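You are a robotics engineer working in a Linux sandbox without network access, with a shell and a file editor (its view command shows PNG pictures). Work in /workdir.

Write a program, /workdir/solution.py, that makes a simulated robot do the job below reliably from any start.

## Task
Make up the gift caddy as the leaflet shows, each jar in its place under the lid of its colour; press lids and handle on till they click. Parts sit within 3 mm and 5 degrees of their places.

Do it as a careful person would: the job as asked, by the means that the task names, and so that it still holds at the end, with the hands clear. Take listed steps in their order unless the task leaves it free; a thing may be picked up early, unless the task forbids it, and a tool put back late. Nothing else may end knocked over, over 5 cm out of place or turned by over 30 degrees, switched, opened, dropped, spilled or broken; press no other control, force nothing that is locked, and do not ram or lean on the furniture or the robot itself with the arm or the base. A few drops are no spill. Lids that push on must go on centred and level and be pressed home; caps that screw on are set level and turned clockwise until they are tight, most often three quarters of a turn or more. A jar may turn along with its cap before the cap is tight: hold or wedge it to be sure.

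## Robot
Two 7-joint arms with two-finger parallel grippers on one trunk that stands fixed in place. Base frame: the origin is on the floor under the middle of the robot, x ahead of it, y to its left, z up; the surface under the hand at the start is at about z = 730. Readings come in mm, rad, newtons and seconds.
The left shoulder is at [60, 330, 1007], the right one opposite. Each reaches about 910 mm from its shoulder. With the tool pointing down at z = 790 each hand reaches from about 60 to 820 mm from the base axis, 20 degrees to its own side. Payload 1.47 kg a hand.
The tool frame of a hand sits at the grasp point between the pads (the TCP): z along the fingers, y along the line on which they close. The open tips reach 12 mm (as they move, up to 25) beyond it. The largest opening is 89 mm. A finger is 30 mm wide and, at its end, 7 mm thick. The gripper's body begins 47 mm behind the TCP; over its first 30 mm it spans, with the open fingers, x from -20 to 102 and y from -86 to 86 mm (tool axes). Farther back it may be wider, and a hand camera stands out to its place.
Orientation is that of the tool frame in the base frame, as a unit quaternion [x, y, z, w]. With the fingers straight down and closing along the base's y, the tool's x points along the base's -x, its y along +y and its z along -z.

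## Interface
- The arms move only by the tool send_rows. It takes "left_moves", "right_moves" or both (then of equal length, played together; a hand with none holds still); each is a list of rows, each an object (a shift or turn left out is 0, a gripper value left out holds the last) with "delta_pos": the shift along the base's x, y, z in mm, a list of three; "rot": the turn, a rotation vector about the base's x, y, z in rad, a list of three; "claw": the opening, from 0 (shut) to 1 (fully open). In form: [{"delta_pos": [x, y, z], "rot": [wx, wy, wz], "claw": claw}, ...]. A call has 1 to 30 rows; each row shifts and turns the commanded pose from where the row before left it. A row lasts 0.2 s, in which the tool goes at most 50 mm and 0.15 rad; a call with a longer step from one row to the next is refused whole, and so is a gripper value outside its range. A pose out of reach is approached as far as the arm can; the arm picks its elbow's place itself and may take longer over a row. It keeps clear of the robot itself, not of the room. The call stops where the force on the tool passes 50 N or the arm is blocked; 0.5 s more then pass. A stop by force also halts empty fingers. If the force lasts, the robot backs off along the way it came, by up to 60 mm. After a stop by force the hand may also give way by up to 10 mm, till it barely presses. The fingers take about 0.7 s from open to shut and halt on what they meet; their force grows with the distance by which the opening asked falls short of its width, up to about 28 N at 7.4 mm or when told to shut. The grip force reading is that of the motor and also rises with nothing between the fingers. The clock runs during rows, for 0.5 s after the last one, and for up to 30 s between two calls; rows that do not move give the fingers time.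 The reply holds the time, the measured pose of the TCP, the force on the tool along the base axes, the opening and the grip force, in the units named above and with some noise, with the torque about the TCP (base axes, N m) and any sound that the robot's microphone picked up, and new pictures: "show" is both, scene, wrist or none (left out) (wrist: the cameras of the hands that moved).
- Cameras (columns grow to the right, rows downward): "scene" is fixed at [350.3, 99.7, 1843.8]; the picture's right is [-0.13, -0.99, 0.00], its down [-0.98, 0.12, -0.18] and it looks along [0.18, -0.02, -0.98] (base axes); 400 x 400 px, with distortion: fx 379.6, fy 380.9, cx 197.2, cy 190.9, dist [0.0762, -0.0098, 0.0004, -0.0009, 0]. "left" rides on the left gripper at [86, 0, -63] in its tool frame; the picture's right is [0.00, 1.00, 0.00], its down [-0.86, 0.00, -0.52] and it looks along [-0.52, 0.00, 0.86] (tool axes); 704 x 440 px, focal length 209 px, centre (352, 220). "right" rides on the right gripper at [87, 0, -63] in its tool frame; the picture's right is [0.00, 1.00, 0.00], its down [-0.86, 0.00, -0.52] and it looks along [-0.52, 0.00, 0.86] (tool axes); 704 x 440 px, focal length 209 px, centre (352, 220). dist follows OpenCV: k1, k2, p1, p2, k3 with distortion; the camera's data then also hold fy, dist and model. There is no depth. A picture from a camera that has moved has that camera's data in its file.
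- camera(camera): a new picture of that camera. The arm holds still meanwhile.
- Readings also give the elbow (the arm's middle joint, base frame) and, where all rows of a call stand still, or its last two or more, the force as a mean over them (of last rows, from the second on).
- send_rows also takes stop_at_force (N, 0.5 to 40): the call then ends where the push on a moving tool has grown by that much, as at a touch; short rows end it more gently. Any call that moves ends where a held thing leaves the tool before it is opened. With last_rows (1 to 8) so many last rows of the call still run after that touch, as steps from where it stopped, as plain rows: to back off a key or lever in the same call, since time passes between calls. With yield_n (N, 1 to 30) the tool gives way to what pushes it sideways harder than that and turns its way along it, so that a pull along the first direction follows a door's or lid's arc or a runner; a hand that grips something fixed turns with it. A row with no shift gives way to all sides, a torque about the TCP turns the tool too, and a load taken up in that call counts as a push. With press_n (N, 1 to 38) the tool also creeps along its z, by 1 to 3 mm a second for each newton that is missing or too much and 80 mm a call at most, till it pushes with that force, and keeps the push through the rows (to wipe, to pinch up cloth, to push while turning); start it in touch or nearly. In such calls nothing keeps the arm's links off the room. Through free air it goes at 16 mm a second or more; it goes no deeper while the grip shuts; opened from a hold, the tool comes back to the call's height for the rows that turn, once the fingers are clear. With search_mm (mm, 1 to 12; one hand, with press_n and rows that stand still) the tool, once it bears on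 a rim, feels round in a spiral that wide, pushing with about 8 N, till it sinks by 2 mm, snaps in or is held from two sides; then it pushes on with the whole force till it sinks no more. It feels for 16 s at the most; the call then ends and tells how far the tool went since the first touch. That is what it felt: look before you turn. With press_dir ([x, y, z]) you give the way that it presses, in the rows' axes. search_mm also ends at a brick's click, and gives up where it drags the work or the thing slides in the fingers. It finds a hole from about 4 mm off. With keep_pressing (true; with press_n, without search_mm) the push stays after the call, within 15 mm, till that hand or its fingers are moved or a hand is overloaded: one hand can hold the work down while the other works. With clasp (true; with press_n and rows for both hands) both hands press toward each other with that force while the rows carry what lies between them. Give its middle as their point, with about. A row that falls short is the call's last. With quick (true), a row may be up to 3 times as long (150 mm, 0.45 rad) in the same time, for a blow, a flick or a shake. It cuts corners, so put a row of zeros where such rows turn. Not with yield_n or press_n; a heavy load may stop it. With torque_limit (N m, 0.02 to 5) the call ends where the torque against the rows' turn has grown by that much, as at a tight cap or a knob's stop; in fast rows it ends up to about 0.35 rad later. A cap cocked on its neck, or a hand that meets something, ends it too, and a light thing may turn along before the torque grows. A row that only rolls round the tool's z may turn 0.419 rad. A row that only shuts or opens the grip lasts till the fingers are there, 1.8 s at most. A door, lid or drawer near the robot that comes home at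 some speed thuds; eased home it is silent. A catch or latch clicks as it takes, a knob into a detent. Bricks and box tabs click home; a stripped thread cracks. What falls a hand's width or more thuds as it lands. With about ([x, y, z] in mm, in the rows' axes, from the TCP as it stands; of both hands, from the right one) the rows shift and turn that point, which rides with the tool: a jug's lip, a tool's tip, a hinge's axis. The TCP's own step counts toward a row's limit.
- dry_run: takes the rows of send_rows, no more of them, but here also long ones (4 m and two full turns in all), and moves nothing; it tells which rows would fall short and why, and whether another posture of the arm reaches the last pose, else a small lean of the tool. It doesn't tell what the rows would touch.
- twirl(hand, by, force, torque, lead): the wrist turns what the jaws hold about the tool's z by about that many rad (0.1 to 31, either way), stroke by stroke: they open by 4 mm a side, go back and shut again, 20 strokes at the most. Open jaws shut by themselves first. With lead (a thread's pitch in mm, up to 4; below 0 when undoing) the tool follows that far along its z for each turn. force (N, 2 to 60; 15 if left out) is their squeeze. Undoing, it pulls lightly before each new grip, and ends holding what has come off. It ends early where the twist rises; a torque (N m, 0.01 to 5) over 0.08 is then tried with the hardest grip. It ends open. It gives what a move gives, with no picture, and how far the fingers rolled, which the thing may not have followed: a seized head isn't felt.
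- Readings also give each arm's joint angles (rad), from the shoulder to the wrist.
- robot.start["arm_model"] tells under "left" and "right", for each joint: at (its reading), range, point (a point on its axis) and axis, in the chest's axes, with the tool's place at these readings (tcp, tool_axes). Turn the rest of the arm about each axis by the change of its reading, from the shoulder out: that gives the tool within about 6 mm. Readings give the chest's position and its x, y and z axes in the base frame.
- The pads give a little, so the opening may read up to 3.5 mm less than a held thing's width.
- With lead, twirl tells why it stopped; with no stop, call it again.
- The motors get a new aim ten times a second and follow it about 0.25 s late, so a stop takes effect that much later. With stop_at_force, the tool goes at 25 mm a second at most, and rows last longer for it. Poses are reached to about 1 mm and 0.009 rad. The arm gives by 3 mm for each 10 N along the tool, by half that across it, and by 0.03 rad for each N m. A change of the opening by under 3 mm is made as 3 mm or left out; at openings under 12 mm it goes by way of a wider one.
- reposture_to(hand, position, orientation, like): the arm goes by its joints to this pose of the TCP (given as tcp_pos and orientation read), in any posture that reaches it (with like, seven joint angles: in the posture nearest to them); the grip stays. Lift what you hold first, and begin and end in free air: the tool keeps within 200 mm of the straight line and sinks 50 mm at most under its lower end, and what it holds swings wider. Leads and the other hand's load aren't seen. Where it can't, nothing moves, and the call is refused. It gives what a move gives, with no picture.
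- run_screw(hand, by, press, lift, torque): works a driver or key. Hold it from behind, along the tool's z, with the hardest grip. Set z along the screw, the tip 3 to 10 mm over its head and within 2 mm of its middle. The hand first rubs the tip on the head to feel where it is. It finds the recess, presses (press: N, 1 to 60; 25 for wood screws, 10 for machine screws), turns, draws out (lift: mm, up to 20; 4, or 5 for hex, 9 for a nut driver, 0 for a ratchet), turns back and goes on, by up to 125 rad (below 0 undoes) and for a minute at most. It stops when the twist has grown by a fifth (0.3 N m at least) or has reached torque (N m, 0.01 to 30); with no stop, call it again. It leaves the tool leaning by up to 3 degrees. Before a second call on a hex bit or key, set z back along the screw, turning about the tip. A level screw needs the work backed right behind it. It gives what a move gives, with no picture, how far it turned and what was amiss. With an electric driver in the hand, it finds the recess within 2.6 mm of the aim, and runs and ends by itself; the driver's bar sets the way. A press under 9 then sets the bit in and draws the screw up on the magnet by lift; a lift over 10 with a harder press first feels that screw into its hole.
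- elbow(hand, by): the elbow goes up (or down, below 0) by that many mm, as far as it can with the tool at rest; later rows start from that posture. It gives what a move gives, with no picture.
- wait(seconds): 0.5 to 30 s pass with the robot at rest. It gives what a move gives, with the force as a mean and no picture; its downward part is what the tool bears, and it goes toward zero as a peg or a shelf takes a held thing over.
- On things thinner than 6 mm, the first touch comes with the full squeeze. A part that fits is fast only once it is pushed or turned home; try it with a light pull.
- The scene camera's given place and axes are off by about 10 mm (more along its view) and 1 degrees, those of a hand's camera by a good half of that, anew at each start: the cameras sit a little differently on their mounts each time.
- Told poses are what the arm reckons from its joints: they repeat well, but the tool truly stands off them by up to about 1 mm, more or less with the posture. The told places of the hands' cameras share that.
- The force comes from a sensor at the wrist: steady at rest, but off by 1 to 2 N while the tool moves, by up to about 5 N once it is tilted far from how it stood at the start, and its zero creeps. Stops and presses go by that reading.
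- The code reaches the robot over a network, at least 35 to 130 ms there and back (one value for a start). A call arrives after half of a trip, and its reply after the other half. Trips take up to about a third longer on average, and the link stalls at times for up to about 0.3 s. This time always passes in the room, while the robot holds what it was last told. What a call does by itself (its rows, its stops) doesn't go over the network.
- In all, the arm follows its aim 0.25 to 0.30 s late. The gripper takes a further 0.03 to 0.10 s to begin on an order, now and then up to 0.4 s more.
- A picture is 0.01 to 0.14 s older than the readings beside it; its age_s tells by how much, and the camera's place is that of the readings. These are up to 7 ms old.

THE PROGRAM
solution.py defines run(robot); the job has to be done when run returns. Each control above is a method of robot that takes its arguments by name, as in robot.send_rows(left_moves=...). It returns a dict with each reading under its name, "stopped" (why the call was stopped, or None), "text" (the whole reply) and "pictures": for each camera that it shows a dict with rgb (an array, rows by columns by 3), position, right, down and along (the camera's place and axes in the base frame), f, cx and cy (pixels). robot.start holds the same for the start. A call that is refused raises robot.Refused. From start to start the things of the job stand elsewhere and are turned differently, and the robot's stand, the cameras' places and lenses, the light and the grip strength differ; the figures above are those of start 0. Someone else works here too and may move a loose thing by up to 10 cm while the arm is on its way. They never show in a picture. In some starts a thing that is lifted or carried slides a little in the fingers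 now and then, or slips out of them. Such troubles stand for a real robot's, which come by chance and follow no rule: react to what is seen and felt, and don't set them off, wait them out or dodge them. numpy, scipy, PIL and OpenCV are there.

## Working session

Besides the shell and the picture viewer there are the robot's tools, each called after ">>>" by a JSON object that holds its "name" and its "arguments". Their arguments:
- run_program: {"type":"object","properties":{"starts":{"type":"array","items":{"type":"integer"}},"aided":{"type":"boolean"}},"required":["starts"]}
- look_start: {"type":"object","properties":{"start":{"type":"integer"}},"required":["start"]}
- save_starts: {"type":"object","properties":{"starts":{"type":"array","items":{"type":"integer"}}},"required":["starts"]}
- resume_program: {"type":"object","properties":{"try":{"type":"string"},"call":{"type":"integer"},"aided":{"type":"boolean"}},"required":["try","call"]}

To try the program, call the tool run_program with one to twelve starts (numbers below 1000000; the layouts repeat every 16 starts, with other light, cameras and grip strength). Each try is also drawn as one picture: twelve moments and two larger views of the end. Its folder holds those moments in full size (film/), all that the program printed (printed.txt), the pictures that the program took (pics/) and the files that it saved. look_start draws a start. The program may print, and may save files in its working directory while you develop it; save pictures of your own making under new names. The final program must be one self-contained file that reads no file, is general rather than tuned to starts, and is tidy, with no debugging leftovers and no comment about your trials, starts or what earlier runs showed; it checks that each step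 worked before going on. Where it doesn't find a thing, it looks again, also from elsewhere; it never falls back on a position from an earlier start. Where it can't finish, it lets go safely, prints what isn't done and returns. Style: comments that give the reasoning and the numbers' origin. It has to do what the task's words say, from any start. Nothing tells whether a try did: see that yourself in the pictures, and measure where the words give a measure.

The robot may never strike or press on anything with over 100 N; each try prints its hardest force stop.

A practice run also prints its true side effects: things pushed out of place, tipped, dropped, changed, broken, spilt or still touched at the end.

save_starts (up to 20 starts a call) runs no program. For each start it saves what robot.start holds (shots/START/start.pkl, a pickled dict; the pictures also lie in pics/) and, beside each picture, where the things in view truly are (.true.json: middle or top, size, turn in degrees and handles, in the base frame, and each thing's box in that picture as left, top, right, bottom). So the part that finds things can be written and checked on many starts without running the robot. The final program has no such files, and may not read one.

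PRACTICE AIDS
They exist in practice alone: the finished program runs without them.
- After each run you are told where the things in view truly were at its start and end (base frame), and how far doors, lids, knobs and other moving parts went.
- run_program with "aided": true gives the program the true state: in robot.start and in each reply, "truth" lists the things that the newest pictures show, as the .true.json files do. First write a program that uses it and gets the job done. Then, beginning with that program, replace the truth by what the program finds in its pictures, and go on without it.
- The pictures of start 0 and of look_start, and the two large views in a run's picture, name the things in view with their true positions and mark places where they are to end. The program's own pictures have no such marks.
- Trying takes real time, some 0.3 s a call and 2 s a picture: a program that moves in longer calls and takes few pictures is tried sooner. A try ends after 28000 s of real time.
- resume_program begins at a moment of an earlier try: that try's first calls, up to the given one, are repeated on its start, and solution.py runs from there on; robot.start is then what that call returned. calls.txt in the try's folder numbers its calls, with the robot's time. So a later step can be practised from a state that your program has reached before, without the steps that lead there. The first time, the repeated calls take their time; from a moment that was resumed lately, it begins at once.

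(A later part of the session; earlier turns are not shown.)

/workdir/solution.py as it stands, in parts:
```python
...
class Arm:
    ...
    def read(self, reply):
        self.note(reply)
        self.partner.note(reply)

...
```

```bash
cd /workdir && sed -n 1520,1980p solution.py
```

```text
                    T, support = self.fitted(jar, views, dict(x=7, y=7), cell, guess, JARS.when(guess))
                    if support > SURE:
                        yield support, T

    def at_pocket(self, views):
        """The sighting of the card in its pocket or, if that fits clearly better, on it. Its upright
        edges fit either pose."""
        seat = self.caddy.pose @ self.card.seat
        low, high = (self.fitted(self.card, views, SLOTTED, guess=seat @ T) for T in (pose(), PERCHED))
        T, support = high if high[1] > low[1] + 0.08 else low
        return [(support, T)] * (support > SURE)

    def tumbled(self, thing, plan, astray):
        """The sightings of a thing that may have fallen in any way. Those fits that are free to tilt
        count a little less, and less still where they leave some of the colour uncovered."""
        kind = thing.upright_kind
        outline = Silhouette(kind.paint, thing.colour, plan.views, self.solids(thing, *astray))
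        # Shade and shine shift a hue by up to 30 degrees, and some crackers are as pale as the dividers.
        alike = [part for part in self.jars + self.lids + [self.handle]
                 if abs(COLOURS[part.colour][0] - COLOURS[thing.colour][0]) < 30]
        for part in alike + (self.dividers + self.jars) * (thing in self.dividers):
            if part is not thing:
                outline.discount(carry(part.pose, part.kind.shape.skin[:, :3]))
        for _ in range(3):
            guesses = outline.search(plan.corner, plan.places[-1, -1])
            best, most = guesses[0], max(1e-6, outline.score(guesses[0]))
            # The colour doesn't tell up from down, nor where the handle's legs are.
            rolls = range(0, 360, 10) if thing is self.handle else (0, 180)
            guesses = [T @ swung(X, roll, outline.middle) for T in guesses[:12 // len(rolls) or 1] for roll in rolls]
            found = [(support - 1.08 + outline.score(T) / most, T)
                     for support, T in self.sightings(thing, plan.views, guesses, TUMBLING, astray)]
            # Most likely it rests squarely, on one of its ends or sides: on the table, or across the rack.
            if kind.is_round:
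                turns = [np.eye(3), spin(X, 180)] + [spin(UP, yaw) @ spin(Y, 90) for yaw in range(0, 180, 30)]
                levels = [0]
            else:
                turns = [spin(UP, yaw_of(best)) @ spin(X, roll) for roll in range(0, 360, 90)]
                levels = [0, STAND_FLOOR + RACK_POSTS] * (thing in self.dividers)
            rests = [kind.shape.resting(axes, TABLE + level) for axes in turns for level in levels]
            guesses = [shifted(T, carry(best - T, outline.middle) * (1, 1, 0)) for T in rests]
            spans = dict(x=10, y=10, yaw=15 if kind.is_round else 3)
            for support, T in self.sightings(thing, plan.views, guesses, spans, astray):
                if kind.is_round or clearance(carry(T, kind.shape.skin), self.solids(thing, *astray)) > -1.5:
                    found.append((support, T))
            if found:
                break
            outline.discount(carry(best, kind.paint[:, :3]))
        return found

    def locate(self, thing, plan, *astray):
        """The best sighting of a thing in a plan, in a list that is empty if there is none."""
        def weighed(merit, T):
            # Crackers show edges everywhere, but their saturation is about 0.3, a label's 0.5 and more.
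            label = tint_at(JARS.paint, T, plan.views, JAR.at(T) + self.solids(thing)) if thing in self.jars else 1
            return merit * min(1, abs(label) / 0.5), T

        found = [] if thing in self.dividers else self.standing_still(thing, plan, astray)
        if thing in self.jars:
            found += self.in_cells(thing, plan.views)
        if thing is self.card and thing.origin is not None:
            found += self.at_pocket(plan.views)
        if thing.colour and not any(weighed(*seen)[0] > SURE + 0.15 for seen in found):
            found += self.tumbled(thing, plan, astray)
        found = sorted(itertools.starmap(weighed, found), key=lambda seen: seen[0])
        return [(merit, T) for merit, T in found[-1:] if merit > 0]


# ---------------------------------------------------------------- planning

RISE = 45.0     # things are reached and left by at least this much of straight way up
SLIDE = 20.0    # about as far as a thing can slide down between the pads and still be held
# Where one hand can hold a thing for the other to take: between the shoulders, above all else.
MEETINGS = [standing(x, y, TABLE + 210) @ turn for x, y in ((560, -40), (560, 40), (620, 0)) for turn in ANY_WAY[::2]]
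DRAG = 50.0     # a stroke of the fingertips; after a longer one they would run off a rolling jar
HOVER = SLIDE + 8       # how far above its surroundings a load waits for the last look


def strain(arm, T, opening, obstacles, spare):
    """How awkward it is for the hand to come straight down to T; infinite if it can't, with some
    mm and degrees to spare."""
    twist = abs(wrapped(yaw_of(T) - arm.bearing(T[:3, 3])))
    lean = 180 - tilt_of(T)
    # The last joint turns by 172 degrees either way; a leaning hand's camera meets the arm sooner.
    if twist + spare > (168 if lean < 10 else 133):
        return np.inf
    if not (arm.reaches(T, spare) and arm.reaches(backed(T, RISE), spare)):
        return np.inf
    # A hand on its side comes from where its shoulder is, or it would cross the other arm.
    if abs(T[2, 1]) > 0.7 and T[:3, 2] @ unit(T[:3, 3] - arm.linkage.shoulder) < 0.7:
        return np.inf
    gap = 12.0
    for height in (0, 15, RISE):
        gap = clearance(carry(backed(T, height), hand_skin(opening)), obstacles, gap)
        if gap < 0.1 + spare / 3:
            return np.inf
    # A gap of only 2 mm weighs as much as 84 degrees of lean: a tight spot is worse than an odd posture.
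    return 14 / gap + twist / 45 + lean / 12 + max(0, arm.linkage.stretch(raised(T, RISE)) - 590) / 10


def easiest(arm, poses, grasp, opening, obstacles, count, spare=3):
    """The easiest few of a thing's poses at which the hand can hold it by this grasp, with their strain."""
    rated = sorted(((strain(arm, T @ grasp, opening, obstacles, spare), T) for T in poses), key=lambda pair: pair[0])
    fitting = ((cost, T) for cost, T in rated if cost < np.inf
               and any(clearance(arm.links(q), obstacles) > spare for q in arm.linkage.postures(T @ grasp)))
    return list(itertools.islice(fitting, count))


def can_close(T, kind, obstacles):
    """Whether nothing else stands between the fingers when they come to grip a thing."""
    return all(clearance(carry(T, hand_skin(opening)), obstacles, 1) > 0
               for opening in range(kind.width, kind.gaps[0], 6))


def drawn_in(arm, T, by=0):
    """T, drawn toward the table's front middle by some mm, or as far as the arm's reach demands."""
    inward = unit(np.r_[300 - T[0, 3], -T[1, 3], 0])
    return shifted(T, inward * max(by, 1.3 * (arm.linkage.stretch(T) + 2 - arm.FARTHEST)))


def straight(arm, joints, *poses):
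    """The joints every 25 mm on a straight way from pose to pose; None if the arm can't follow."""
    way = [joints]
    for A, B in zip(poses, poses[1:]):
        for share in np.linspace(0, 1, steps_between(A, B, 25) + 1)[1:]:
            way.append(arm.linkage.follow(way[-1], between(A, B, share)))
            if way[-1] is None:
                return None
    return way


@dataclasses.dataclass
class Way:
    up: list                # the poses up to where the hand crosses over
    down: list              # the poses from where it has crossed
    joints: np.ndarray      # the arm's joints when it has crossed
    swings: bool            # whether it crosses by the joints rather than in a straight line
    then: list              # the poses to which it can go on


def route(arm, joints, start, goal, skin, obstacles, swings, then=(), like=None):
    """The lowest clear way from start to goal that goes up, across and down, and from which the arm
    can go straight on to some further poses; None if there is none. A swing by the joints gets more
    room, since its way is less exactly known, and must keep a load upright; it ends in a posture
    like the given joints, else in one of the usual ones."""
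    margin = 22 if swings else 9

    def tools(way):
        return [arm.linkage.forward(q)[0] for q in way]

    def gap(way):
        return min(clearance(carry(T, skin), obstacles) for T in tools(way))

    def room(way):
        return min(clearance(arm.links(q), obstacles) for q in way)

    def crossings(q, A, B):
        if not swings:
            yield straight(arm, q, A, B)
            return
        for end in arm.linkage.postures(B) if like is None else (straight(arm, like, goal, B) or [])[-1:]:
            way = list(np.linspace(q, end, int(np.abs(end - q).max() / 0.04) + 2))
            if not arm.load or all(T[2, :3] @ start[2, :3] > 0.93 for T in tools(way)):
                yield way

    for inset, rise in itertools.product((0, 60, 130), (0, 15, 30, 50, 75, 100, 130, 165, 200, 240)):
        level = min(start[2, 3], goal[2, 3]) + rise
        up, down = ([raised(T, min(RISE, height)), drawn_in(arm, raised(T, height), inset)]
                    for T in (start, goal) for height in [max(0, level - T[2, 3])])
        if min(clearance(carry(T, skin), obstacles) for T in (up[1], down[1])) < margin:
            continue
        lifting = straight(arm, joints, start, up[0])
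        # The arm leaves as it has come, though its elbow may stand some mm from where it was planned.
        rising = lifting and room(lifting) > min(0, room([joints]) - 8) and straight(arm, lifting[-1], *up)
        for crossing in crossings(rising[-1], up[1], down[1]) if rising else ():
            sinking = crossing and gap(crossing) > margin - 2 and straight(arm, crossing[-1], down[1], down[0])
            ending = sinking and straight(arm, sinking[-1], down[0], goal, *then)
            if (ending and gap(rising[1:] + sinking) > 0
                    and room(rising + crossing + sinking + ending) > min(0, room(rising[:1]) - 2)):
                return Way(up, [down[1], down[0], goal], crossing[-1], swings, then)
    return None


@dataclasses.dataclass
class Choice:
    """How to take a thing."""
    arm: Arm
    kind: Kind
    grasp: np.ndarray       # the tool's pose in the thing's frame ...
    turn: np.ndarray        # ... after this turn of the thing, which leaves it the same
    joints: np.ndarray      # the posture in which the arm comes above it
    goal: np.ndarray        # the pose that it can then be brought to


def outlook(target, bearing, slope, distance):
    """The tool's pose from which its camera sees the target along a bearing, at `slope` degrees
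    from straight down. The target then shows in the upper half of the picture, clear of the fingers."""
    ray, axes = tool_axes(bearing, slope)[:, 2], tool_axes(bearing, slope + 8)
    return pose(target - distance * ray - axes @ CAMERA_AT, axes)


def outlooks(arm, target, aside):
    """Poses for a look at a target, the best first: steeply from the front, or flatly from some
    degrees aside, which shows heights."""
    return [outlook(target, arm.bearing(target) + aside * share, slope, distance)
            for share in (1, 0.5) for slope in ((35, 25, 15) if aside else (15, 28, 40)) for distance in (290, 350)]


# ---------------------------------------------------------------- the job

class Job(Table):

    # ------------------------------------------------------------ getting about

    def way_to(self, arm, goal, then=(), like=None, styles=None):
        """An empty hand rather swings, which also sets its posture. A full one rather goes straight,
        and if it can, high enough for a load that slides."""
        obstacles = self.obstacles(arm)
        ways = (route(arm, arm.joints, arm.pose, goal, arm.skin(slide), obstacles, swings, then, like)
                for slide in ((SLIDE, 0) if arm.load else (0,)) for swings in styles or (not arm.load, bool(arm.load)))
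        return next(filter(None, ways), None)

    def travel(self, arm, way):
        if not way:
            raise Trouble(f"the {arm.side} hand has no clear way")
        if not way.swings:
            arm.move(*way.up, *way.down)
        elif arm.move(*way.up) and arm.swing(way.down[0], way.joints):
            arm.move(*way.down[1:])
        elif not arm.stopped:
            # The robot has refused the swing.
            arm.move(way.up[0])
            return self.travel(arm, self.way_to(arm, way.down[-1], way.then, styles=[False]))
        if arm.load:
            self.check_hold(arm)
        if arm.stopped or steps_between(arm.pose, way.down[-1], 12) > 1:
            raise Trouble(f"the {arm.side} hand didn't get there: {arm.stopped or 'out of reach'}")

    def retire(self, arm):
        """Takes an arm to its resting place. Where there is no way, the other arm goes first, and
        then this one goes by some place high over the table."""
        if arm.is_resting():
            return
        way = self.way_to(arm, arm.rest)
        for mover, via in [(arm.partner, arm.partner.rest)] + [(arm, T) for T in overviews(arm)]:
            detour = not way and self.way_to(mover, via)
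            if detour:
                self.travel(mover, detour)
                way = self.way_to(arm, arm.rest)
        self.travel(arm, way)

    def visit(self, arm, poses):
        """Takes the empty hand to the first of the poses that it can get to, and looks. If it is
        stopped on the way, it does without that look rather than try the same way again."""
        obstacles = self.obstacles(arm)
        ways = (self.way_to(arm, T) for T in poses
                if arm.reaches(T) and clearance(carry(T, hand_skin(89)), obstacles) > 25)
        try:
            self.travel(arm, next(filter(None, ways), None))
        except Trouble:
            return []
        arm.grip(WIDE_OPEN)
        return [self.look(arm)]

    def watch(self, arm, thing):
        """Has the free hand look at what the other one holds, from beside its fingers."""
        T, blind = thing.pose, arm.partner.hand() + self.solids(thing)
        points = carry(T, thing.kind.shape.edges[::6, :3])
        target = points.mean(axis=0) - 25 * UP

        def merit(tool):
            eye = carry(tool, CAMERA_AT)
            seen = ~np.any([solid.hides(eye, points) for solid in blind], axis=0)
            face_on = abs(unit(target - eye) @ thing.parent.pose[:3, 1])
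            # Best is a near view of its face, from high enough to see into the caddy as well.
            return seen.mean() * (0.3 + face_on) / np.linalg.norm(target - eye) * (eye[2] - TABLE) ** 0.5

        bearings = arm.bearing(target) + np.arange(-60, 61, 15)
        poses = [outlook(target, *how) for how in itertools.product(bearings, (35, 45, 55), (230, 290))]
        return self.visit(arm, sorted(poses, key=merit, reverse=True))

    def lookouts(self, place):
        """The hands that are free to look at a place, the nearer one first."""
        free = [arm for arm in self.arms if not arm.load]
        return sorted(free, key=lambda arm: np.linalg.norm(place - arm.linkage.shoulder))

    def tour(self, arm, stops):
        """The views from some stops, each a list of poses to choose from."""
        if not arm.partner.load:
            self.retire(arm.partner)
        return [view for poses in stops for view in self.visit(arm, poses)]

    def search_at(self, thing, T, looks=2):
        """The sightings of a thing from three sides of where it is thought to be. One that lies off
        to the side counts half, and is followed up."""
        place = carry(T, thing.kind.shape.middle)
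        arm = self.lookouts(place)[0]
        views = self.tour(arm, [outlooks(arm, place, aside) for aside in (0, -50, 50)])
        if not views:
            return []
        plan = Plan(views, place[:2] - 250, place[:2] + 250)
        # What falls may have pushed its neighbours away.
        for part in self.jars + self.lids:
            if (part is not thing and not part.parent and np.linalg.norm(part.pose[:3, 3] - place) < 220
                    and self.fitted(part, views, dict(x=4, y=4))[1] < FAINT):
                for merit, moved in self.locate(part, plan, thing):
                    if merit > SURE:
                        part.lay(moved)
        found = self.locate(thing, plan)
        for merit, T in found:
            if looks > 1 and np.linalg.norm((carry(T, thing.kind.shape.middle) - place)[:2]) > 40:
                return [(merit / 2, T)] + self.search_at(thing, T, looks - 1)
        return found

    def find_again(self, thing):
        """Searches for a thing at its last place; while it shows at best faintly, also from all over
        the table. Only what can roll gets farther than 250 mm: someone moves a thing by 100 mm at most."""
        found = self.search_at(thing, thing.pose)
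        where = WHOLE_TOP if thing.upright_kind.is_round else (thing.pose[:2, 3] - 250, thing.pose[:2, 3] + 250)
        for arm in self.lookouts(thing.pose[:3, 3]):
            if not any(merit > SURE for merit, _ in found):
                views = self.tour(arm, [[T] for T in overviews(arm)])
                for merit, T in self.locate(thing, Plan(views, *where)) if views else ():
                    found += [(merit / 2, T)] + self.search_at(thing, T)
        merit, T = max(found, key=lambda seen: seen[0], default=(0, None))
        if merit < SURE / 2:
            raise Trouble(f"can't find the {thing.name}")
        if thing in (self.caddy, self.card):
            # What tells its front from its back may be hidden now, but it hasn't been turned right round.
            T = min(T, T @ thing.kind.flip, key=lambda T: np.linalg.norm(turn_between(thing.pose, T)))
        thing.lay(T)

    # ------------------------------------------------------------ taking and leaving

    def check_hold(self, arm):
        thing = arm.load
        if arm.opening < 0.5 * thing.kind.width:
            # The arm stops about half a second after a thing has left it.
            place = thing.pose[:2, 3] + np.clip((thing.origin - thing.pose)[:2, 3], -70, 70)
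            thing.lay(pose((*place, thing.origin[2, 3]), thing.pose[:3, :3]))
            arm.load, thing.lost = None, True
            raise Trouble(f"the {thing.name} slipped out of the fingers")

    def choose(self, thing, start, goals, arms=None, kind=None):
        """How a thing is most easily taken at the start and put at one of the goals; None if it
        can't be. In a tight spot a round thing is also tried from the sides between the usual ones."""
        kind, arms = kind or thing.kind, arms or [arm for arm in self.arms if not arm.load]
        asides = (0, 5, -5) if kind.is_round else (0,)
        return next(filter(None, (self.best_choice(thing, kind, arms, start, goals, aside) for aside in asides)), None)

    def best_choice(self, thing, kind, arms, start, goals, aside):
        options = []
        poses = [T @ standing(0, 0, 0, aside) @ turn for T in kind.as_gripped(start) for turn in kind.turns]
        goals = [goal @ turn for goal in goals for turn in kind.turns]
        for arm in arms:
            # The other arm will go out of the way, unless it still holds the thing.
            before, after = (self.obstacles(arm, thing, other_rests=rests) for rests in (not arm.partner.load, True))
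            for grasp in kind.grasps:
                takes = [(cost, T) for cost, T in easiest(arm, poses, grasp, kind.gaps[0], before, 3)
                         if can_close(T @ grasp, kind, before)]
                puts = takes and easiest(arm, goals, grasp, kind.gaps[1], after, 3)
                # A grasp is the safer the deeper, the nearer the middle and the more square-on it is.
                risk = np.linalg.norm(grasp[:3, 3]) / 8 + 40 * (1 - np.abs(grasp[:3, 1]).max())
                options += [(a + b + risk + np.linalg.norm(turn_between(A, B)) / 2, arm, before, after, grasp, A, B)
                            for a, A in takes for b, B in puts]
        for cost, arm, before, after, grasp, A, B in sorted(options, key=lambda option: option[0])[:12]:
            above, over = backed(A @ grasp, RISE), raised(B @ grasp, RISE)
            loaded = np.vstack([hand_skin(kind.width), carry(inverse(grasp), kind.shape.skin)])
            # Either the arm begins in a usual posture, or in that which leads to one at the goal.
            backward = (way[-1] for q in itertools.islice(arm.linkage.postures(over), 1)
                        for way in [straight(arm, q, over, above)] if way)
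            empty = hand_skin(kind.gaps[0])
            for joints in itertools.chain(itertools.islice(arm.linkage.postures(above), 2), backward):
                if (route(arm, joints, above, over, loaded, after, False, [B @ grasp]) and
                        route(arm, arm.rest_joints, arm.rest, above, empty, before, True, [A @ grasp], joints)):
                    return Choice(arm, kind, grasp, inverse(start) @ A, joints, B)
        return None

    def free_spots(self, thing, rests, count):
        """A thing's poses on some bare places with room for the fingers, the handiest first."""
        spots = np.array(list(itertools.product(range(400, 701, 30), range(-270, 391, 30), [TABLE + 8])))
        solids, skin = self.solids(thing) + self.ground[:1], thing.kind.shape.skin
        room = np.min([solid.distance(spots) for solid in solids], axis=0)
        # Half way to the caddy both arms are likely to reach it.
        aim = (thing.pose + 2 * self.caddy.pose)[:3, 3] / 3 * (0.75, 1, 1)
        poses = ([standing(x, y, TABLE) @ rest for rest in rests]
                 for x, y, _ in sorted(spots[room > 62], key=lambda spot: np.linalg.norm(spot - aim)))
        fitting = ([T for T in group if thing.upright_kind.is_round or clearance(carry(T, skin), solids) > 20]
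                   for group in poses)
        return sum(itertools.islice(filter(None, fitting), 0, 3 * count, 3), [])

    def move_aside(self, thing, suits):
        """Sets a loose thing down on a bare spot that suits; tells whether there was a way."""
        stays_put = thing.kind.is_round or thing.kind.lies is not None
        grips = [thing.kind, thing.kind.spare] * (stays_put and not thing.parent)
        for grip, goal in itertools.product(filter(None, grips), self.free_spots(thing, thing.kind.rests, 10)):
            choice = self.choose(thing, thing.pose, [goal], kind=grip)
            if choice and suits(choice.goal):
                self.take(thing, choice)
                self.set_down(choice.arm, [choice.goal])
                return True
        return False

    def strokes(self, thing, gain):
        """The directions (degrees) in which a drag would give a thing that much more room, or bring it
        in from afar; the best first, each with the points on the thing where it may begin."""
        points, others = carry(thing.pose, thing.kind.shape.skin[:, :3]), self.solids(thing) + self.ground[:1]

        def merit(shift):
            gaps = np.min([solid.distance(points + shift) for solid in others], axis=0)
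            return gaps.clip(max=30).mean() + 3 * min(0, gaps.min()) - 0.3 * max(0, (points + shift)[:, 0].mean() - 700)

        along = thing.pose[:3, 2 if thing in self.jars else 0]
        yaws = np.degrees(np.arctan2(along[1], along[0])) + np.arange(0, 360, 20)
        merits = {yaw: np.mean([merit(far * spin(UP, yaw) @ X) for far in np.linspace(DRAG / 5, DRAG, 5)]) - merit(0)
                  for yaw in yaws if all(abs(wrapped(yaw - other)) > 30 for other in thing.futile)}
        middle = carry(thing.pose, thing.kind.paint[:, :3].mean(axis=0))
        for yaw, aside in itertools.product(sorted(merits, key=merits.get, reverse=True)[:5], (0, 12, -12)):
            # A jar rolls half as far as the tips go, so they begin a little behind its top.
            above = middle + spin(UP, yaw) @ (-10, aside, 50)
            depth = 100 * min(solid.entry(above, [above - 100 * UP])[0] for solid in thing.solids())
            if depth < 100 and merits[yaw] > gain:
                yield yaw, above - depth * UP

    def drag(self, thing, gain):
        """Presses the shut fingertips on a thing that lies, and draws it some way over the table.
        Tells whether there was a way with such a gain."""
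        if thing.parent or thing.kind is JARS or not thing.colour:
            return False
        for (yaw, spot), lean, arm in itertools.product(self.strokes(thing, gain), (0, 15, 30, 45, 58, 68), self.arms):
            shift, obstacles = DRAG * spin(UP, yaw) @ X, self.obstacles(arm, thing, other_rests=True)
            starts = [fingertips_on(spot, tool_axes(yaw + turn, lean)) for turn in range(0, 360, 30)]
            for _, T in easiest(arm, starts, pose(), 0, obstacles, 7):
                if all(easiest(arm, [shifted(T, share * shift)], pose(), 0, obstacles, 1) for share in (0.5, 1)):
                    was, thing.lost = thing.pose, True
                    self.retire(arm.partner)
                    arm.grip(0)
                    self.travel(arm, self.way_to(arm, backed(T, RISE), [T, shifted(T, shift)]))
                    if not arm.move(raised(T, 10), raised(T, -22), step=5, guard=3):
                        arm.wipe(shift)
                    arm.move(backed(arm.pose, RISE), step=15)
                    thing.put(shifted(was, shift))
                    self.find_again(thing)
                    thing.futile = thing.futile + [yaw] if steps_between(was, thing.pose, 12) == 1 else []
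                    return True
        return False

    def make_room(self, thing):
        """Does what it can to give the fingers room at a thing, and tells whether it could. A short
        divider may go in before its twin; the nearest jar or lid can go to a bare spot."""
        skin = carry(thing.pose, thing.kind.shape.skin)
        loose = [part for part in self.parts if part is not thing and not part.parent]
        gaps = {part: clearance(skin, part.solids(), 90) for part in loose}
        near = sorted((part for part in gaps if gaps[part] < 90), key=gaps.get)
        for part in near:
            if part.kind is thing.upright_kind is SHORT and gaps[part] < 40 and self.to_place(part, part.pose):
                self.install(part)
                return True
        moves = (self.move_aside(part, lambda T: clearance(skin, part.kind.shape.at(T), 100) == 100) for part in near)
        # At the last, a drag that runs into something on its way may still shift it to a better spot.
        return self.drag(thing, 3) or any(moves) or self.drag(thing, -30)
```

```bash
cd /workdir && sed -n 1980,2470p solution.py
```

```text
    def take_by(self, thing, method, failure):
        """Takes a thing by the choice that the method gives for its pose. Where there is none, the
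        thing is first set down where there is one, or else its neighbours are taken away."""
        for _ in range(16):
            choice = method(thing.pose)
            if choice:
                self.take(thing, choice)
                return choice
            if thing.parent in self.arms or not (self.move_aside(thing, method) or self.make_room(thing)):
                break
        raise Impasse(failure)

    def set_upright(self, thing):
        """Takes up a thing that has fallen over. A jar or lid is set on a bare spot, turned as far as
        one grip can turn it. Anything else stays in the hand: pinched by its top if that still
        leans on something, or else as it lies, for the other hand to take it over."""
        failure = f"no hand can set the {thing.name} upright"
        if thing.kind.righted:
            choice = self.take_by(
                thing, lambda start: self.choose(thing, start, self.free_spots(thing, thing.kind.righted, 3)), failure)
            return self.set_down(choice.arm, [choice.goal])
        givers = [arm for arm in self.arms if self.to_place(thing, MEETINGS[0], [arm.partner])]

        def choices(start):
            if tilt_of(start) < 66:
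                yield self.to_place(thing, start)
            for arm in givers:
                # The longer end has to point to the other hand.
                grasps = [grasp for grasp in thing.kind.grasps if grasp[0, 3] * arm.sign > 0]
                yield self.choose(thing, start, MEETINGS, [arm], dataclasses.replace(thing.kind, grasps=grasps))

        self.take_by(thing, lambda start: next(filter(None, choices(start)), None), failure)

    def offer(self, thing):
        """Holds a thing upright in mid-air so that the other hand can take it, and has that one look."""
        giver, grasp = thing.parent, inverse(thing.local)
        self.retire(giver.partner)
        for _, goal in easiest(giver, MEETINGS, grasp, thing.kind.width, self.obstacles(giver), 12):
            way = self.way_to(giver, goal @ grasp)
            if way:
                self.travel(giver, way)
                if self.to_place(thing, thing.pose):
                    break
        self.refit(thing, [self.look(giver)] + self.watch(giver.partner, thing), TUMBLING)

    def to_place(self, thing, start, arms=None):
        return self.choose(thing, start, [self.seat_of(thing)], arms, thing.upright_kind)

    def fetch(self, thing):
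        """Takes a thing so that it can go to its place."""
        for _ in range(6):
            held, upright = thing.parent in self.arms, thing.kind is thing.upright_kind
            if held and upright:
                return
            if held:
                self.offer(thing)
            if held or upright:
                failure = f"no hand can take the {thing.name} to its place"
                self.take_by(thing, functools.partial(self.to_place, thing), failure)
            else:
                self.set_upright(thing)
        raise Trouble(f"the {thing.name} doesn't stay upright")

    def set_down(self, arm, spots):
        """Puts the load on the table, at the easiest of some spots."""
        thing = arm.load
        spot = self.hover(arm, spots, 30)
        # It may be stopped so high because it hangs by the very tips. Their opening shows that, or a second stop.
        if self.lower(arm, spot) > SLIDE and abs(arm.opening - thing.kind.width) < 7 and not arm.hindered:
            arm.hindered = True
            self.fixtures.append(cylinder(30, 0, SLIDE).placed(standing(*thing.pose[:2, 3], TABLE)))
            raise Trouble(f"something is in the way of the {thing.name}")
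        self.let_go(arm, None)
        thing.lay(pose((*thing.pose[:2, 3], spot[2, 3]), spot[:3, :3]))
        thing.lost = not self.refit(thing, [self.look(arm)], dict(x=8, y=8, yaw=3))
        if thing.lost:
            self.find_again(thing)

    def take(self, thing, choice):
        arm, kind, grasp, turn, giver = choice.arm, choice.kind, choice.grasp, choice.turn, choice.arm.partner
        if not giver.load:
            self.retire(giver)
        arm.grip(kind.gaps[0])
        T = thing.pose @ turn @ grasp
        approach = functools.partial(self.way_to, arm, backed(T, RISE), [T], choice.joints)
        way = approach(styles=[True])
        if not way:
            self.retire(arm)
        self.travel(arm, way or approach())
        spans = dict(x=8, y=8) if kind.is_round else dict(x=8, y=6, yaw=2)
        if not self.refit(thing, [self.look(arm)], spans) and not giver.load:
            thing.lost = True
            raise Trouble(f"the {thing.name} has been moved")
        T, above = thing.pose @ turn @ grasp, arm.pose
        arrived = arm.move(backed(T, RISE - 5), backed(T, -kind.sink), step=5, guard=4) or (arm.pose - T)[2, 3] < 2
        if arrived:
            arm.grip(0)
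        if not arrived or not max(kind.width - 3.5, kind.width / 2) < arm.opening < kind.width + 3.5:
            arm.grip(kind.gaps[0])
            arm.move(above)
            # After a second mishap it may well not be where the last picture suggested.
            thing.lost, arm.mishaps = arm.mishaps > 0 and not giver.load, arm.mishaps + 1
            raise Trouble(f"the fingers missed the {thing.name}")
        # The pads centre it between them and square it up; along them it stays where it stood.
        slip = (inverse(arm.pose) @ T)[:3, 3] * (1, 0, 1)
        thing.origin, given_gap = thing.origin if giver.load else thing.pose, thing.kind.gaps[1]
        thing.parent, thing.local, thing.kind = arm, pose(slip) @ inverse(grasp), kind
        arm.load, arm.clicked, arm.hindered, arm.mishaps = thing, False, False, 0
        if giver.load:
            # It draws back along its fingers till they are clear, and then level.
            giver.load, clear = None, giver.pose @ pose(-20 * UP)
            giver.grip(given_gap)
            giver.move(clear, shifted(clear, -70 * unit(clear[:3, 2] * (1, 1, 0))), step=15)
            self.retire(giver)
        elif not kind.is_round:
            self.draw_out(arm)

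    def draw_out(self, arm):
        """Lifts the load out of its stand. A part that is held askew binds in its slot, so it is also
        tried 5 mm to either side: first to that to which the tips lean."""
        thing, grip = arm.load, arm.pose
        for aside in np.copysign(5, grip[2, 1]) * np.array([0, 1, -1]):
            beside = grip @ pose(aside * Y)
            if arm.move(*[beside] * bool(aside), backed(beside, 15), step=5, guard=20):
                return
            self.check_hold(arm)
        self.let_go(arm, None)
        raise Trouble(f"the {thing.name} sticks in its stand")

    def let_go(self, arm, parent):
        thing = arm.load
        thing.put(thing.pose, parent)
        arm.load = None
        arm.grip(thing.kind.gaps[1])
        arm.move(backed(arm.pose, RISE), step=15)

    def hover(self, arm, goals, height, back=0):
        """Brings the load to that height above the easiest of some goals and, if wished, a little
        back so that it hides less. Gives that goal, turned as it suits the arm."""
        thing, obstacles = arm.load, self.obstacles(arm)
        grasp, kind = inverse(thing.local), thing.kind
        # Tips that have sunk to the table in taking it will meet the table first again.
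        poses = [raised(goal, kind.sink) @ turn for goal in goals for turn in kind.turns]
        puts = easiest(arm, poses, grasp, kind.gaps[1], obstacles, 24, spare=0)
        for _, T in sorted(puts, key=lambda put: put[0] + np.linalg.norm(turn_between(thing.pose, put[1])) / 2):
            above = drawn_in(arm, shifted(T, height * UP - back * T[:3, 0]) @ grasp)
            way = clearance(carry(above, arm.skin()), obstacles) > 0 and self.way_to(arm, above, [T @ grasp])
            if way:
                self.travel(arm, way)
                return raised(T, -kind.sink)
        if arm.partner.load or arm.partner.is_resting():
            raise Trouble(f"the {thing.name} can't be brought to its place")
        # The other hand has come to look, and may be in the way.
        self.retire(arm.partner)
        return self.hover(arm, goals, height, back)

    def bring(self, arm, clear_of, back=0):
        """Brings the load over its place, clear of things of that height, and looks. Gives the turn
        in which it is to go in, and the views."""
        seat = self.seat_of(arm.load)
        return inverse(seat) @ self.hover(arm, [seat], TABLE + clear_of + HOVER - seat[2, 3], back), self.sight(arm)

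    def in_hand(self, arm, views):
        """The load's pose as the views show it, and whether it has slid between the pads. That
        counts only where it fits the pictures clearly better than the grasp as it was made, and
        leaves some of the load between them."""
        thing, is_round = arm.load, arm.load.kind.is_round
        pads = arm.pose @ pose((0, 0, tip_length(thing.kind.width) - 8))
        kept = self.fitted(thing, views, dict(x=3, z=4, pitch=3), pads)
        guesses = [raised(thing.pose, -by) for by in np.linspace(0, SLIDE, 3)]
        if arm.mishaps and not is_round:
            # What has caught on something may also have been pushed along or turned.
            guesses += [pads @ pose(x * X, spin(Y, pitch)) @ inverse(pads) @ thing.pose
                        for x, pitch in itertools.product((-12, 0, 12), repeat=2)]
        fits = (self.fitted(thing, views, dict(x=7, z=7, pitch=7), pads, T) for T in guesses)
        between = carry(arm.pose, pad_points(thing.kind.width))
        held = [(T, support) for T, support in fits if clearance(between, thing.kind.shape.at(T)) <= 0]
        slid = max(held, key=lambda pair: pair[1], default=kept)
        has_slid = slid[1] > max(kept[1] + (0.12 if is_round else 0.04), 0.6 * SURE)
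        return (slid if has_slid else kept)[0], has_slid

    def sight(self, arm):
        """Looks where the caddy is now and how the load sits in the fingers. Gives the views.

        The hand's own camera sees a flat part edge-on and tells depth to only 3 mm. So the other
        hand comes to look from the side, but for a jar or lid that has had no mishap and shows no slide."""
        thing, views = arm.load, [self.look(arm)]
        doubted = arm.mishaps or not thing.kind.is_round
        if doubted or self.in_hand(arm, views)[1]:
            views += self.watch(arm.partner, thing)
            T, has_slid = self.in_hand(arm, views)
            thing.put(T if has_slid or doubted else thing.pose, arm)
        if thing is self.handle:
            self.refit(thing, views, dict(x=1, y=1, z=1, roll=0.5, pitch=0.5, yaw=0.5))
        known, spans = self.caddy.pose, dict(x=8, y=8, yaw=3)
        if not self.refit(self.caddy, views, spans):
            # Either it has been moved, or the light is poor.
            self.find_again(self.caddy)
            if steps_between(known, self.caddy.pose, 10) > 1:
                raise Trouble("the caddy has been moved")
            self.caddy.put(self.fitted(self.caddy, views, spans)[0])
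        return views

    def confirm(self, part, hands, spans):
        """Checks that a part sits in the caddy as it was meant to; in doubt also from another side.
        The pictures tell its height to about 3 mm."""
        meant, views = part.local, [self.look(hand) for hand in hands]
        for aside in (None, -30 * hands[0].sign):
            part.local = meant
            if aside:
                views += self.tour(hands[0], [outlooks(hands[0], part.pose[:3, 3], aside)])
            self.refit(self.caddy, views, dict(x=5, y=5, yaw=2))
            for _, T in self.at_pocket(views) if part is self.card else ():
                part.put(T, self.caddy)
            seen = self.refit(part, views, spans)
            if seen and carry(part.local - meant, part.kind.shape.skin)[:, 2].max() < 5:
                return
        part.lost = not seen
        raise Trouble(f"the {part.name} doesn't sit right")

    def lower(self, arm, goal, guard=4):
        """Moves the load to a pose, gently, and tells how far above it the load has stopped."""
        thing = arm.load
        arm.move(raised(goal, -1.5) @ inverse(thing.local), step=3, guard=guard)
        self.check_hold(arm)
        return (thing.pose - goal)[2, 3]

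    def line_up(self, arm, goal, *heights):
        thing = arm.load
        arm.move(*[raised(goal, height) @ inverse(thing.local) for height in heights], step=5, guard=4)
        self.check_hold(arm)

    def feel_in(self, arm, seat, offsets, height, enough):
        """Lowers the load from some height toward its seat and, as long as it lands on a rim, again at
        each of some offsets. Tells whether it has come down to within enough mm."""
        for goal in [seat] + [seat @ offset for offset in offsets]:
            self.line_up(arm, goal, height)
            if arm.stopped:
                break
            if self.lower(arm, goal) < enough:
                return True
            self.line_up(arm, goal, height)
        return False

    # ------------------------------------------------------------ the steps

    def seat_of(self, thing):
        """The pose in which the hand lets a thing go at its place."""
        T = raised(self.caddy.pose @ thing.seat, CARD_FALL * (thing is self.card))
        return pose(T[:3, 3]) if thing.upright_kind.is_round else T

    def is_seated(self, part):
        """Whether a flat part stands in its slot, or a jar anywhere in its cell."""
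        kind, seat = part.upright_kind, self.caddy.pose @ part.seat
        corners = list(itertools.product((-kind.half, kind.half), [0], (0, 40)))
        miss = min(np.linalg.norm(carry(part.pose - seat @ turn, corners), axis=1).max() for turn in kind.turns)
        return miss < (12 if kind is JARS else 5) and kind not in (LIDS, HANDLES)

    def turn_caddy(self, home):
        """Takes the caddy and sets it down near its home, facing the robot as nearly as one
        hand can manage. The handle goes in most easily with the caddy at -8 degrees."""
        caddy = self.caddy
        left = abs(wrapped(yaw_of(caddy.pose) + 8))
        stages = 0, -16, 8, -24, 16, 24, -156, 156, -164, 164
        yaws = [-8] + [yaw for yaw in stages if abs(wrapped(yaw + 8)) < left - 5]
        for yaw, shift in itertools.product(yaws, itertools.product((-15, -30, 0), (0, 15, -15, 30))):
            goal = standing(*(home + shift), TABLE, yaw)
            clear = clearance(carry(goal, CADDY.skin), self.solids(caddy) + self.ground[:1]) > 10
            choice = clear and self.choose(caddy, caddy.pose, [goal])
            if choice:
                self.take(caddy, choice)
                return self.set_down(choice.arm, [goal])
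        raise Trouble("no hand can turn the caddy")

    def face_caddy(self):
        """Sets the empty caddy anew if its pocket faces away, where no hand could slot the card in,
        or if the handle, which takes the longest reach, could not be brought to it with a little to
        spare. So far out an arm barely spans half a turn, so it may go by stages."""
        home = self.caddy.pose[:2, 3]
        for _ in range(3):
            nudged = self.caddy.pose @ standing(4, 0, 0, 2)
            if abs(yaw_of(nudged)) < 30 and self.choose(self.handle, self.handle.pose, [nudged @ self.handle.seat]):
                return
            self.persist(self.turn_caddy, home)

    def put_jar(self, arm, jar):
        turn, _ = self.bring(arm, FLOOR + JAR_HEIGHT)
        seat = self.seat_of(jar) @ turn
        self.line_up(arm, seat, (jar.pose - seat)[2, 3] - 3, 8)
        if arm.stopped or self.lower(arm, seat) > 8:
            raise Trouble(f"the {jar.name} doesn't go into its cell")
        self.let_go(arm, self.caddy)
        jar.put(pose((*jar.pose[:2, 3], TABLE + FLOOR)), self.caddy)
        self.confirm(jar, [arm], dict(x=8, y=8))

    def put_lid(self, arm, lid):
        jar = self.jars[self.lids.index(lid)]
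        turn, views = self.bring(arm, LIDS_TOP, back=60)
        self.refit(jar, views, dict(x=8, y=8))
        home = pose(jar.pose[:3, 3] + LID_HOME * UP) @ turn
        self.line_up(arm, home, (lid.pose - home)[2, 3] - 2)
        # A lid that has slid over the neck stops 2 mm short of home, one on the neck's rim 10 mm. It has
        # 2 mm of play; a blurred picture may be off by up to 4 mm, mostly along the view.
        offsets = [pose(spin(UP, yaw) @ (2.7, 0, 0)) for yaw in (180, 120, -120, 60, -60, 0)]
        if arm.stopped or not self.feel_in(arm, home, offsets, 16, 6.5):
            raise Trouble(f"the {lid.name} caught on the jar's rim")
        clicked, grip = arm.press(22, 7), arm.pose
        self.let_go(arm, self.caddy)
        lid.put(pose((*lid.pose[:2, 3], home[2, 3])), self.caddy)
        if not clicked:
            self.push_home(arm, lid, LID_HEIGHT)
        self.centre(arm, lid, grip)
        jar.put(raised(lid.pose, -LID_HOME), self.caddy)

    def centre(self, arm, lid, grip):
        """A jar has 7 mm of play in its cell, so it is shifted by its closed lid till it stands in
        the middle. Lid and caddy are measured in one picture, at whatever height they appear there, and
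        the hand returns to the very pose that it gripped in; that way the camera's own errors drop out."""
        for tries_left in range(3, -1, -1):
            arm.move(raised(grip, RISE))
            left_at, views = lid.pose, [self.look(arm)]
            # The lid has just gone on, so the caddy is there, however faintly it shows from so near.
            seen = self.refit(self.caddy, views, dict(x=5, y=5, z=4, yaw=2), 6)
            seen = seen and self.refit(lid, views, dict(x=9, y=9))
            self.caddy.put(raised(self.caddy.pose, TABLE - self.caddy.pose[2, 3]))
            miss, sprung = ((T - lid.pose)[:3, 3] * (1, 1, 0) for T in (self.seat_of(lid), left_at))
            if not seen or np.linalg.norm(miss) < 1.1 or not tries_left:
                break
            if np.linalg.norm(sprung) > 3:
                grip = shifted(grip, -sprung)
            if arm.move(raised(grip, RISE - 10), grip, step=5, guard=4):
                arm.grip(0)
                grip = shifted(arm.pose, miss)
                arm.move(raised(arm.pose, 4), raised(grip, 4), grip, step=3, guard=12)
                lid.put(shifted(lid.pose, miss), self.caddy)
                grip = arm.pose
                arm.grip(LIDS.gaps[1])
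        if np.linalg.norm(miss) > 3:
            print(f"The {lid.name} stands {np.linalg.norm(miss):.0f} mm off its place.")

    def put_flat(self, arm, part):
        """Slots in a divider or the card. Each is only 2 or 3 mm shorter than its slot, so one
        corner goes in first, a little inside; that end is then laid against the slot's end, drawn
        back by the play, and the other end let down. The card also slides down the caddy's wall."""
        is_card = part is self.card
        mouth, play = (POCKET_TOP - POCKET_FLOOR - CARD_FALL, 1.5) if is_card else (RIM - FLOOR, 1.0)
        turn, _ = self.bring(arm, LIDS_TOP if is_card else RIM)
        seat, end = self.seat_of(part) @ turn, -np.sign(part.local[0, 0])
        slope = np.degrees(5.5 / part.kind.half)    # 11 mm between the two corners

        def at(along, height, tipped=1, across=2 * is_card):
            tip = swung(Y, end * slope * tipped, end * part.kind.half * X)
            return seat @ pose((end * along, across, height)) @ tip @ inverse(part.local)

        clear = (part.pose - seat)[2, 3] - 3
        entered = arm.move(at(-2.5, clear, 1, -5 * is_card), at(-2.5, mouth + 6, 1, -5 * is_card), step=5, guard=4)
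        entered = entered and arm.move(at(-2.5, mouth + 5), at(-2.5, mouth - 7), step=2, guard=6)
        if entered:
            arm.move(at(play + 1.5, mouth - 7), step=2, guard=6)
            seat = shifted(seat, seat[:3, 0] * end * 1.5)
            arm.move(at(0, mouth - 7), at(0, mouth - 7, 0), step=2, guard=6)
        # The fingers go no less deep if the card seems to have slid in them, lest it be let go above its pocket.
        slid = is_card * max(0, (inverse(part.local) - CARDS.grasps[0])[2, 3])
        if not entered or self.lower(arm, raised(seat, -slid), guard=8) > 5:
            raise Trouble(f"the {part.name} doesn't go into its slot")
        self.let_go(arm, self.caddy)
        part.local = part.seat @ turn
        self.confirm(part, [arm, arm.partner], SLOTTED)
        part.local = part.seat @ turn

    def nudge_card(self):
        """Pushes the foot of a card that stands on the pocket against the caddy, so that it drops in;
        a grip at its top would tip it off. The shut fingers pass 4 mm above the pocket."""
        card = self.card
        seat, level = self.caddy.pose @ card.seat, POCKET_TOP - POCKET_FLOOR + 4
        for arm, lean in itertools.product(self.lookouts(seat[:3, 3]), (0, 8)):
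            before, against = (seat @ pose((y - PAD_WIDTH / 2) * Y) @ pinch(0, level, 90, lean, 0) for y in (-15, 2))
            if easiest(arm, [before], pose(), 0, self.obstacles(arm, other_rests=True), 1):
                self.retire(arm.partner)
                arm.grip(0)
                self.travel(arm, self.way_to(arm, backed(before, RISE), [before, against]))
                arm.move(before, against, step=3, guard=4)
                arm.move(before, backed(before, RISE), step=15)
                card.local, card.parent = card.seat, self.caddy
                return self.confirm(card, [arm], SLOTTED)
        raise Impasse("the card stands on its pocket")

    def put_handle(self, arm, handle):
        turn, _ = self.bring(arm, SOCKET_TOP)
        seat = self.seat_of(handle) @ turn
        self.line_up(arm, seat, (handle.pose - seat)[2, 3] - 3)
        # The sockets leave each leg 1 mm of play; 0.6 degrees shift a leg about as far as the other offsets.
        steps = (1.4, 0, 0, 0), (0, 1.4, 0, 0), (0, 0, 0, 0.6)
        offsets = [standing(*np.multiply(sign, step)) for step in steps for sign in (1, -1)]
        if not self.feel_in(arm, seat, offsets, SOCKET_TOP - HANDLE_HOME + 6, 8):
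            raise Trouble("the handle doesn't go into its sockets")
        clicked = arm.press(22, 5)
        self.let_go(arm, self.caddy)
        handle.put(seat, self.caddy)
        if not clicked:
            self.push_home(arm, handle, BAR + 8)

    def push_home(self, arm, thing, top):
        """Presses on the middle of a thing's top with the shut fingertips, for a catch that takes
        more than the pads' friction passes on."""
        for lean in (0, 6, 12):
            touch = fingertips_on(carry(thing.pose, top * UP), arm.pose[:3, :3] @ spin(Y, lean))
            if arm.reaches(raised(touch, 15)):
                break
        arm.grip(0)
        arm.move(raised(touch, 15), raised(touch, -4), step=3, guard=4)
        clicked = arm.press(38, 8)
        arm.move(raised(touch, RISE - 20))
        arm.grip(thing.kind.gaps[1])
        if not clicked:
            raise Trouble(f"the {thing.name} didn't click")

    def install(self, part):
        put = (self.put_jar if part in self.jars else self.put_lid if part in self.lids
               else self.put_handle if part is self.handle else self.put_flat)
        if not part.parent and self.is_seated(part):
            # It was out of sight for a while, or has fallen into its place.
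            part.put(pose((*part.pose[:2, 3], TABLE + part.seat[2, 3]), part.pose[:3, :3]), self.caddy)
        elif part is self.card and np.linalg.norm((part.pose - self.caddy.pose @ part.seat @ PERCHED)[:3, 3]) < 8:
            self.nudge_card()
        else:
            self.fetch(part)
            put(part.parent, part)
        part.done = True

    def regroup(self, keep):
        """Gets ready for another try. A jar or lid is set down, to be gripped anew, unless it is the
        one to keep and has failed only once in this grip; a divider, which won't stay standing, after
        three failures. Then all that has gone astray is looked for."""
        for arm in self.arms:
            thing = arm.load
            if thing:
                self.check_hold(arm)
            if (thing in self.jars + self.lids and (thing not in keep or thing.kind.righted or arm.mishaps > 1)
                    or thing in self.dividers and arm.mishaps > 2):
                rests = thing.kind.righted if thing.kind.righted and arm.mishaps < 2 else thing.kind.rests
                self.set_down(arm, self.free_spots(thing, rests, 4))
        for thing in [self.caddy] + self.parts:
            if thing.lost:
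                self.find_again(thing)

    def persist(self, step, *how):
        """Tries a step up to ten times."""
        for tries_left in range(9, -1, -1):
            try:
                self.regroup(how)
                return step(*how)
            except Trouble as trouble:
                if not tries_left or isinstance(trouble, Impasse):
                    raise
                print(f"Trying again: {trouble}.")
                for arm in self.arms:
                    if arm.load:
                        arm.mishaps += 1
                        arm.move(raised(arm.pose, 25), step=10, guard=10)

    def stand_down(self):
        """Puts what a hand still holds back where it came from, or else on a bare spot, or at worst on
        whatever is right under it. Then takes both hands away."""
        for arm in self.arms:
            thing = arm.load
            for spots in ([thing.origin], self.free_spots(thing, thing.kind.rests, 10), []) if thing else ():
                with contextlib.suppress(Trouble, self.robot.Refused):
                    if arm.load:
                        below = raised(thing.pose, TABLE - carry(thing.pose, thing.kind.shape.skin)[:, 2].min())
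                        self.lower(arm, self.hover(arm, spots, 25) if spots else below)
                        self.let_go(arm, None)
            with contextlib.suppress(Trouble, self.robot.Refused):
                self.retire(arm)

    def run(self):
        try:
            self.survey()
            self.face_caddy()
            for part in self.parts:
                if not part.done:
                    self.persist(self.install, part)
        except Exception as trouble:
            # Whatever has gone wrong, the hands still have to let go safely.
            print(f"Stopped: {trouble}. Not in place: {', '.join(part.name for part in self.parts if not part.done)}.")
        self.stand_down()


def run(robot):
    Job(robot).run()
```

```bash
cd /workdir && cp solution.py old/solution_065.py && md5sum solution.py && python -c "import ast;ast.parse(open('solution.py').read())" && cat tmp/endt.py && head -3 tmp/e063.txt
```

```text
97f18b5dce3c60d610e3a4163e3e12f4  solution.py
import re,sys,numpy as np
sys.path.insert(0,'.')
from ev import devs
np.set_printoptions(precision=1,suppress=True)
N=['gift caddy','long divider','short divider','short divider']+[c+' cracker jar' for c in 'red yellow green pink blue orange'.split()]+['gift card']
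for line in open(sys.argv[1]):
    s,yaw,*v=line.split(); v=np.array(v,float).reshape(-1,2); Z=[753,756,756,756]+[771]*6+[768]
    T=[dict(name=n,centre=[*p,z],yaw=float(yaw)) for n,p,z in zip(N,v,Z)]
    D=devs(T); n,x=max(D,key=lambda a:np.linalg.norm(a[1])); print(s,n,x,round(np.linalg.norm(x),1))
155 -98 709 125 713 124 709 89 718 159 758 192 749 120 739 47 688 201 677 129 668 60 635 135
156 -96 731 88 735 88 732 52 739 123 779 156 772 84 765 12 707 162 699 92 692 20 655 96
161 -100 729 100 732 99 727 64 739 135 780 164 768 95 757 23 707 178 696 107 683 36 655 113
```

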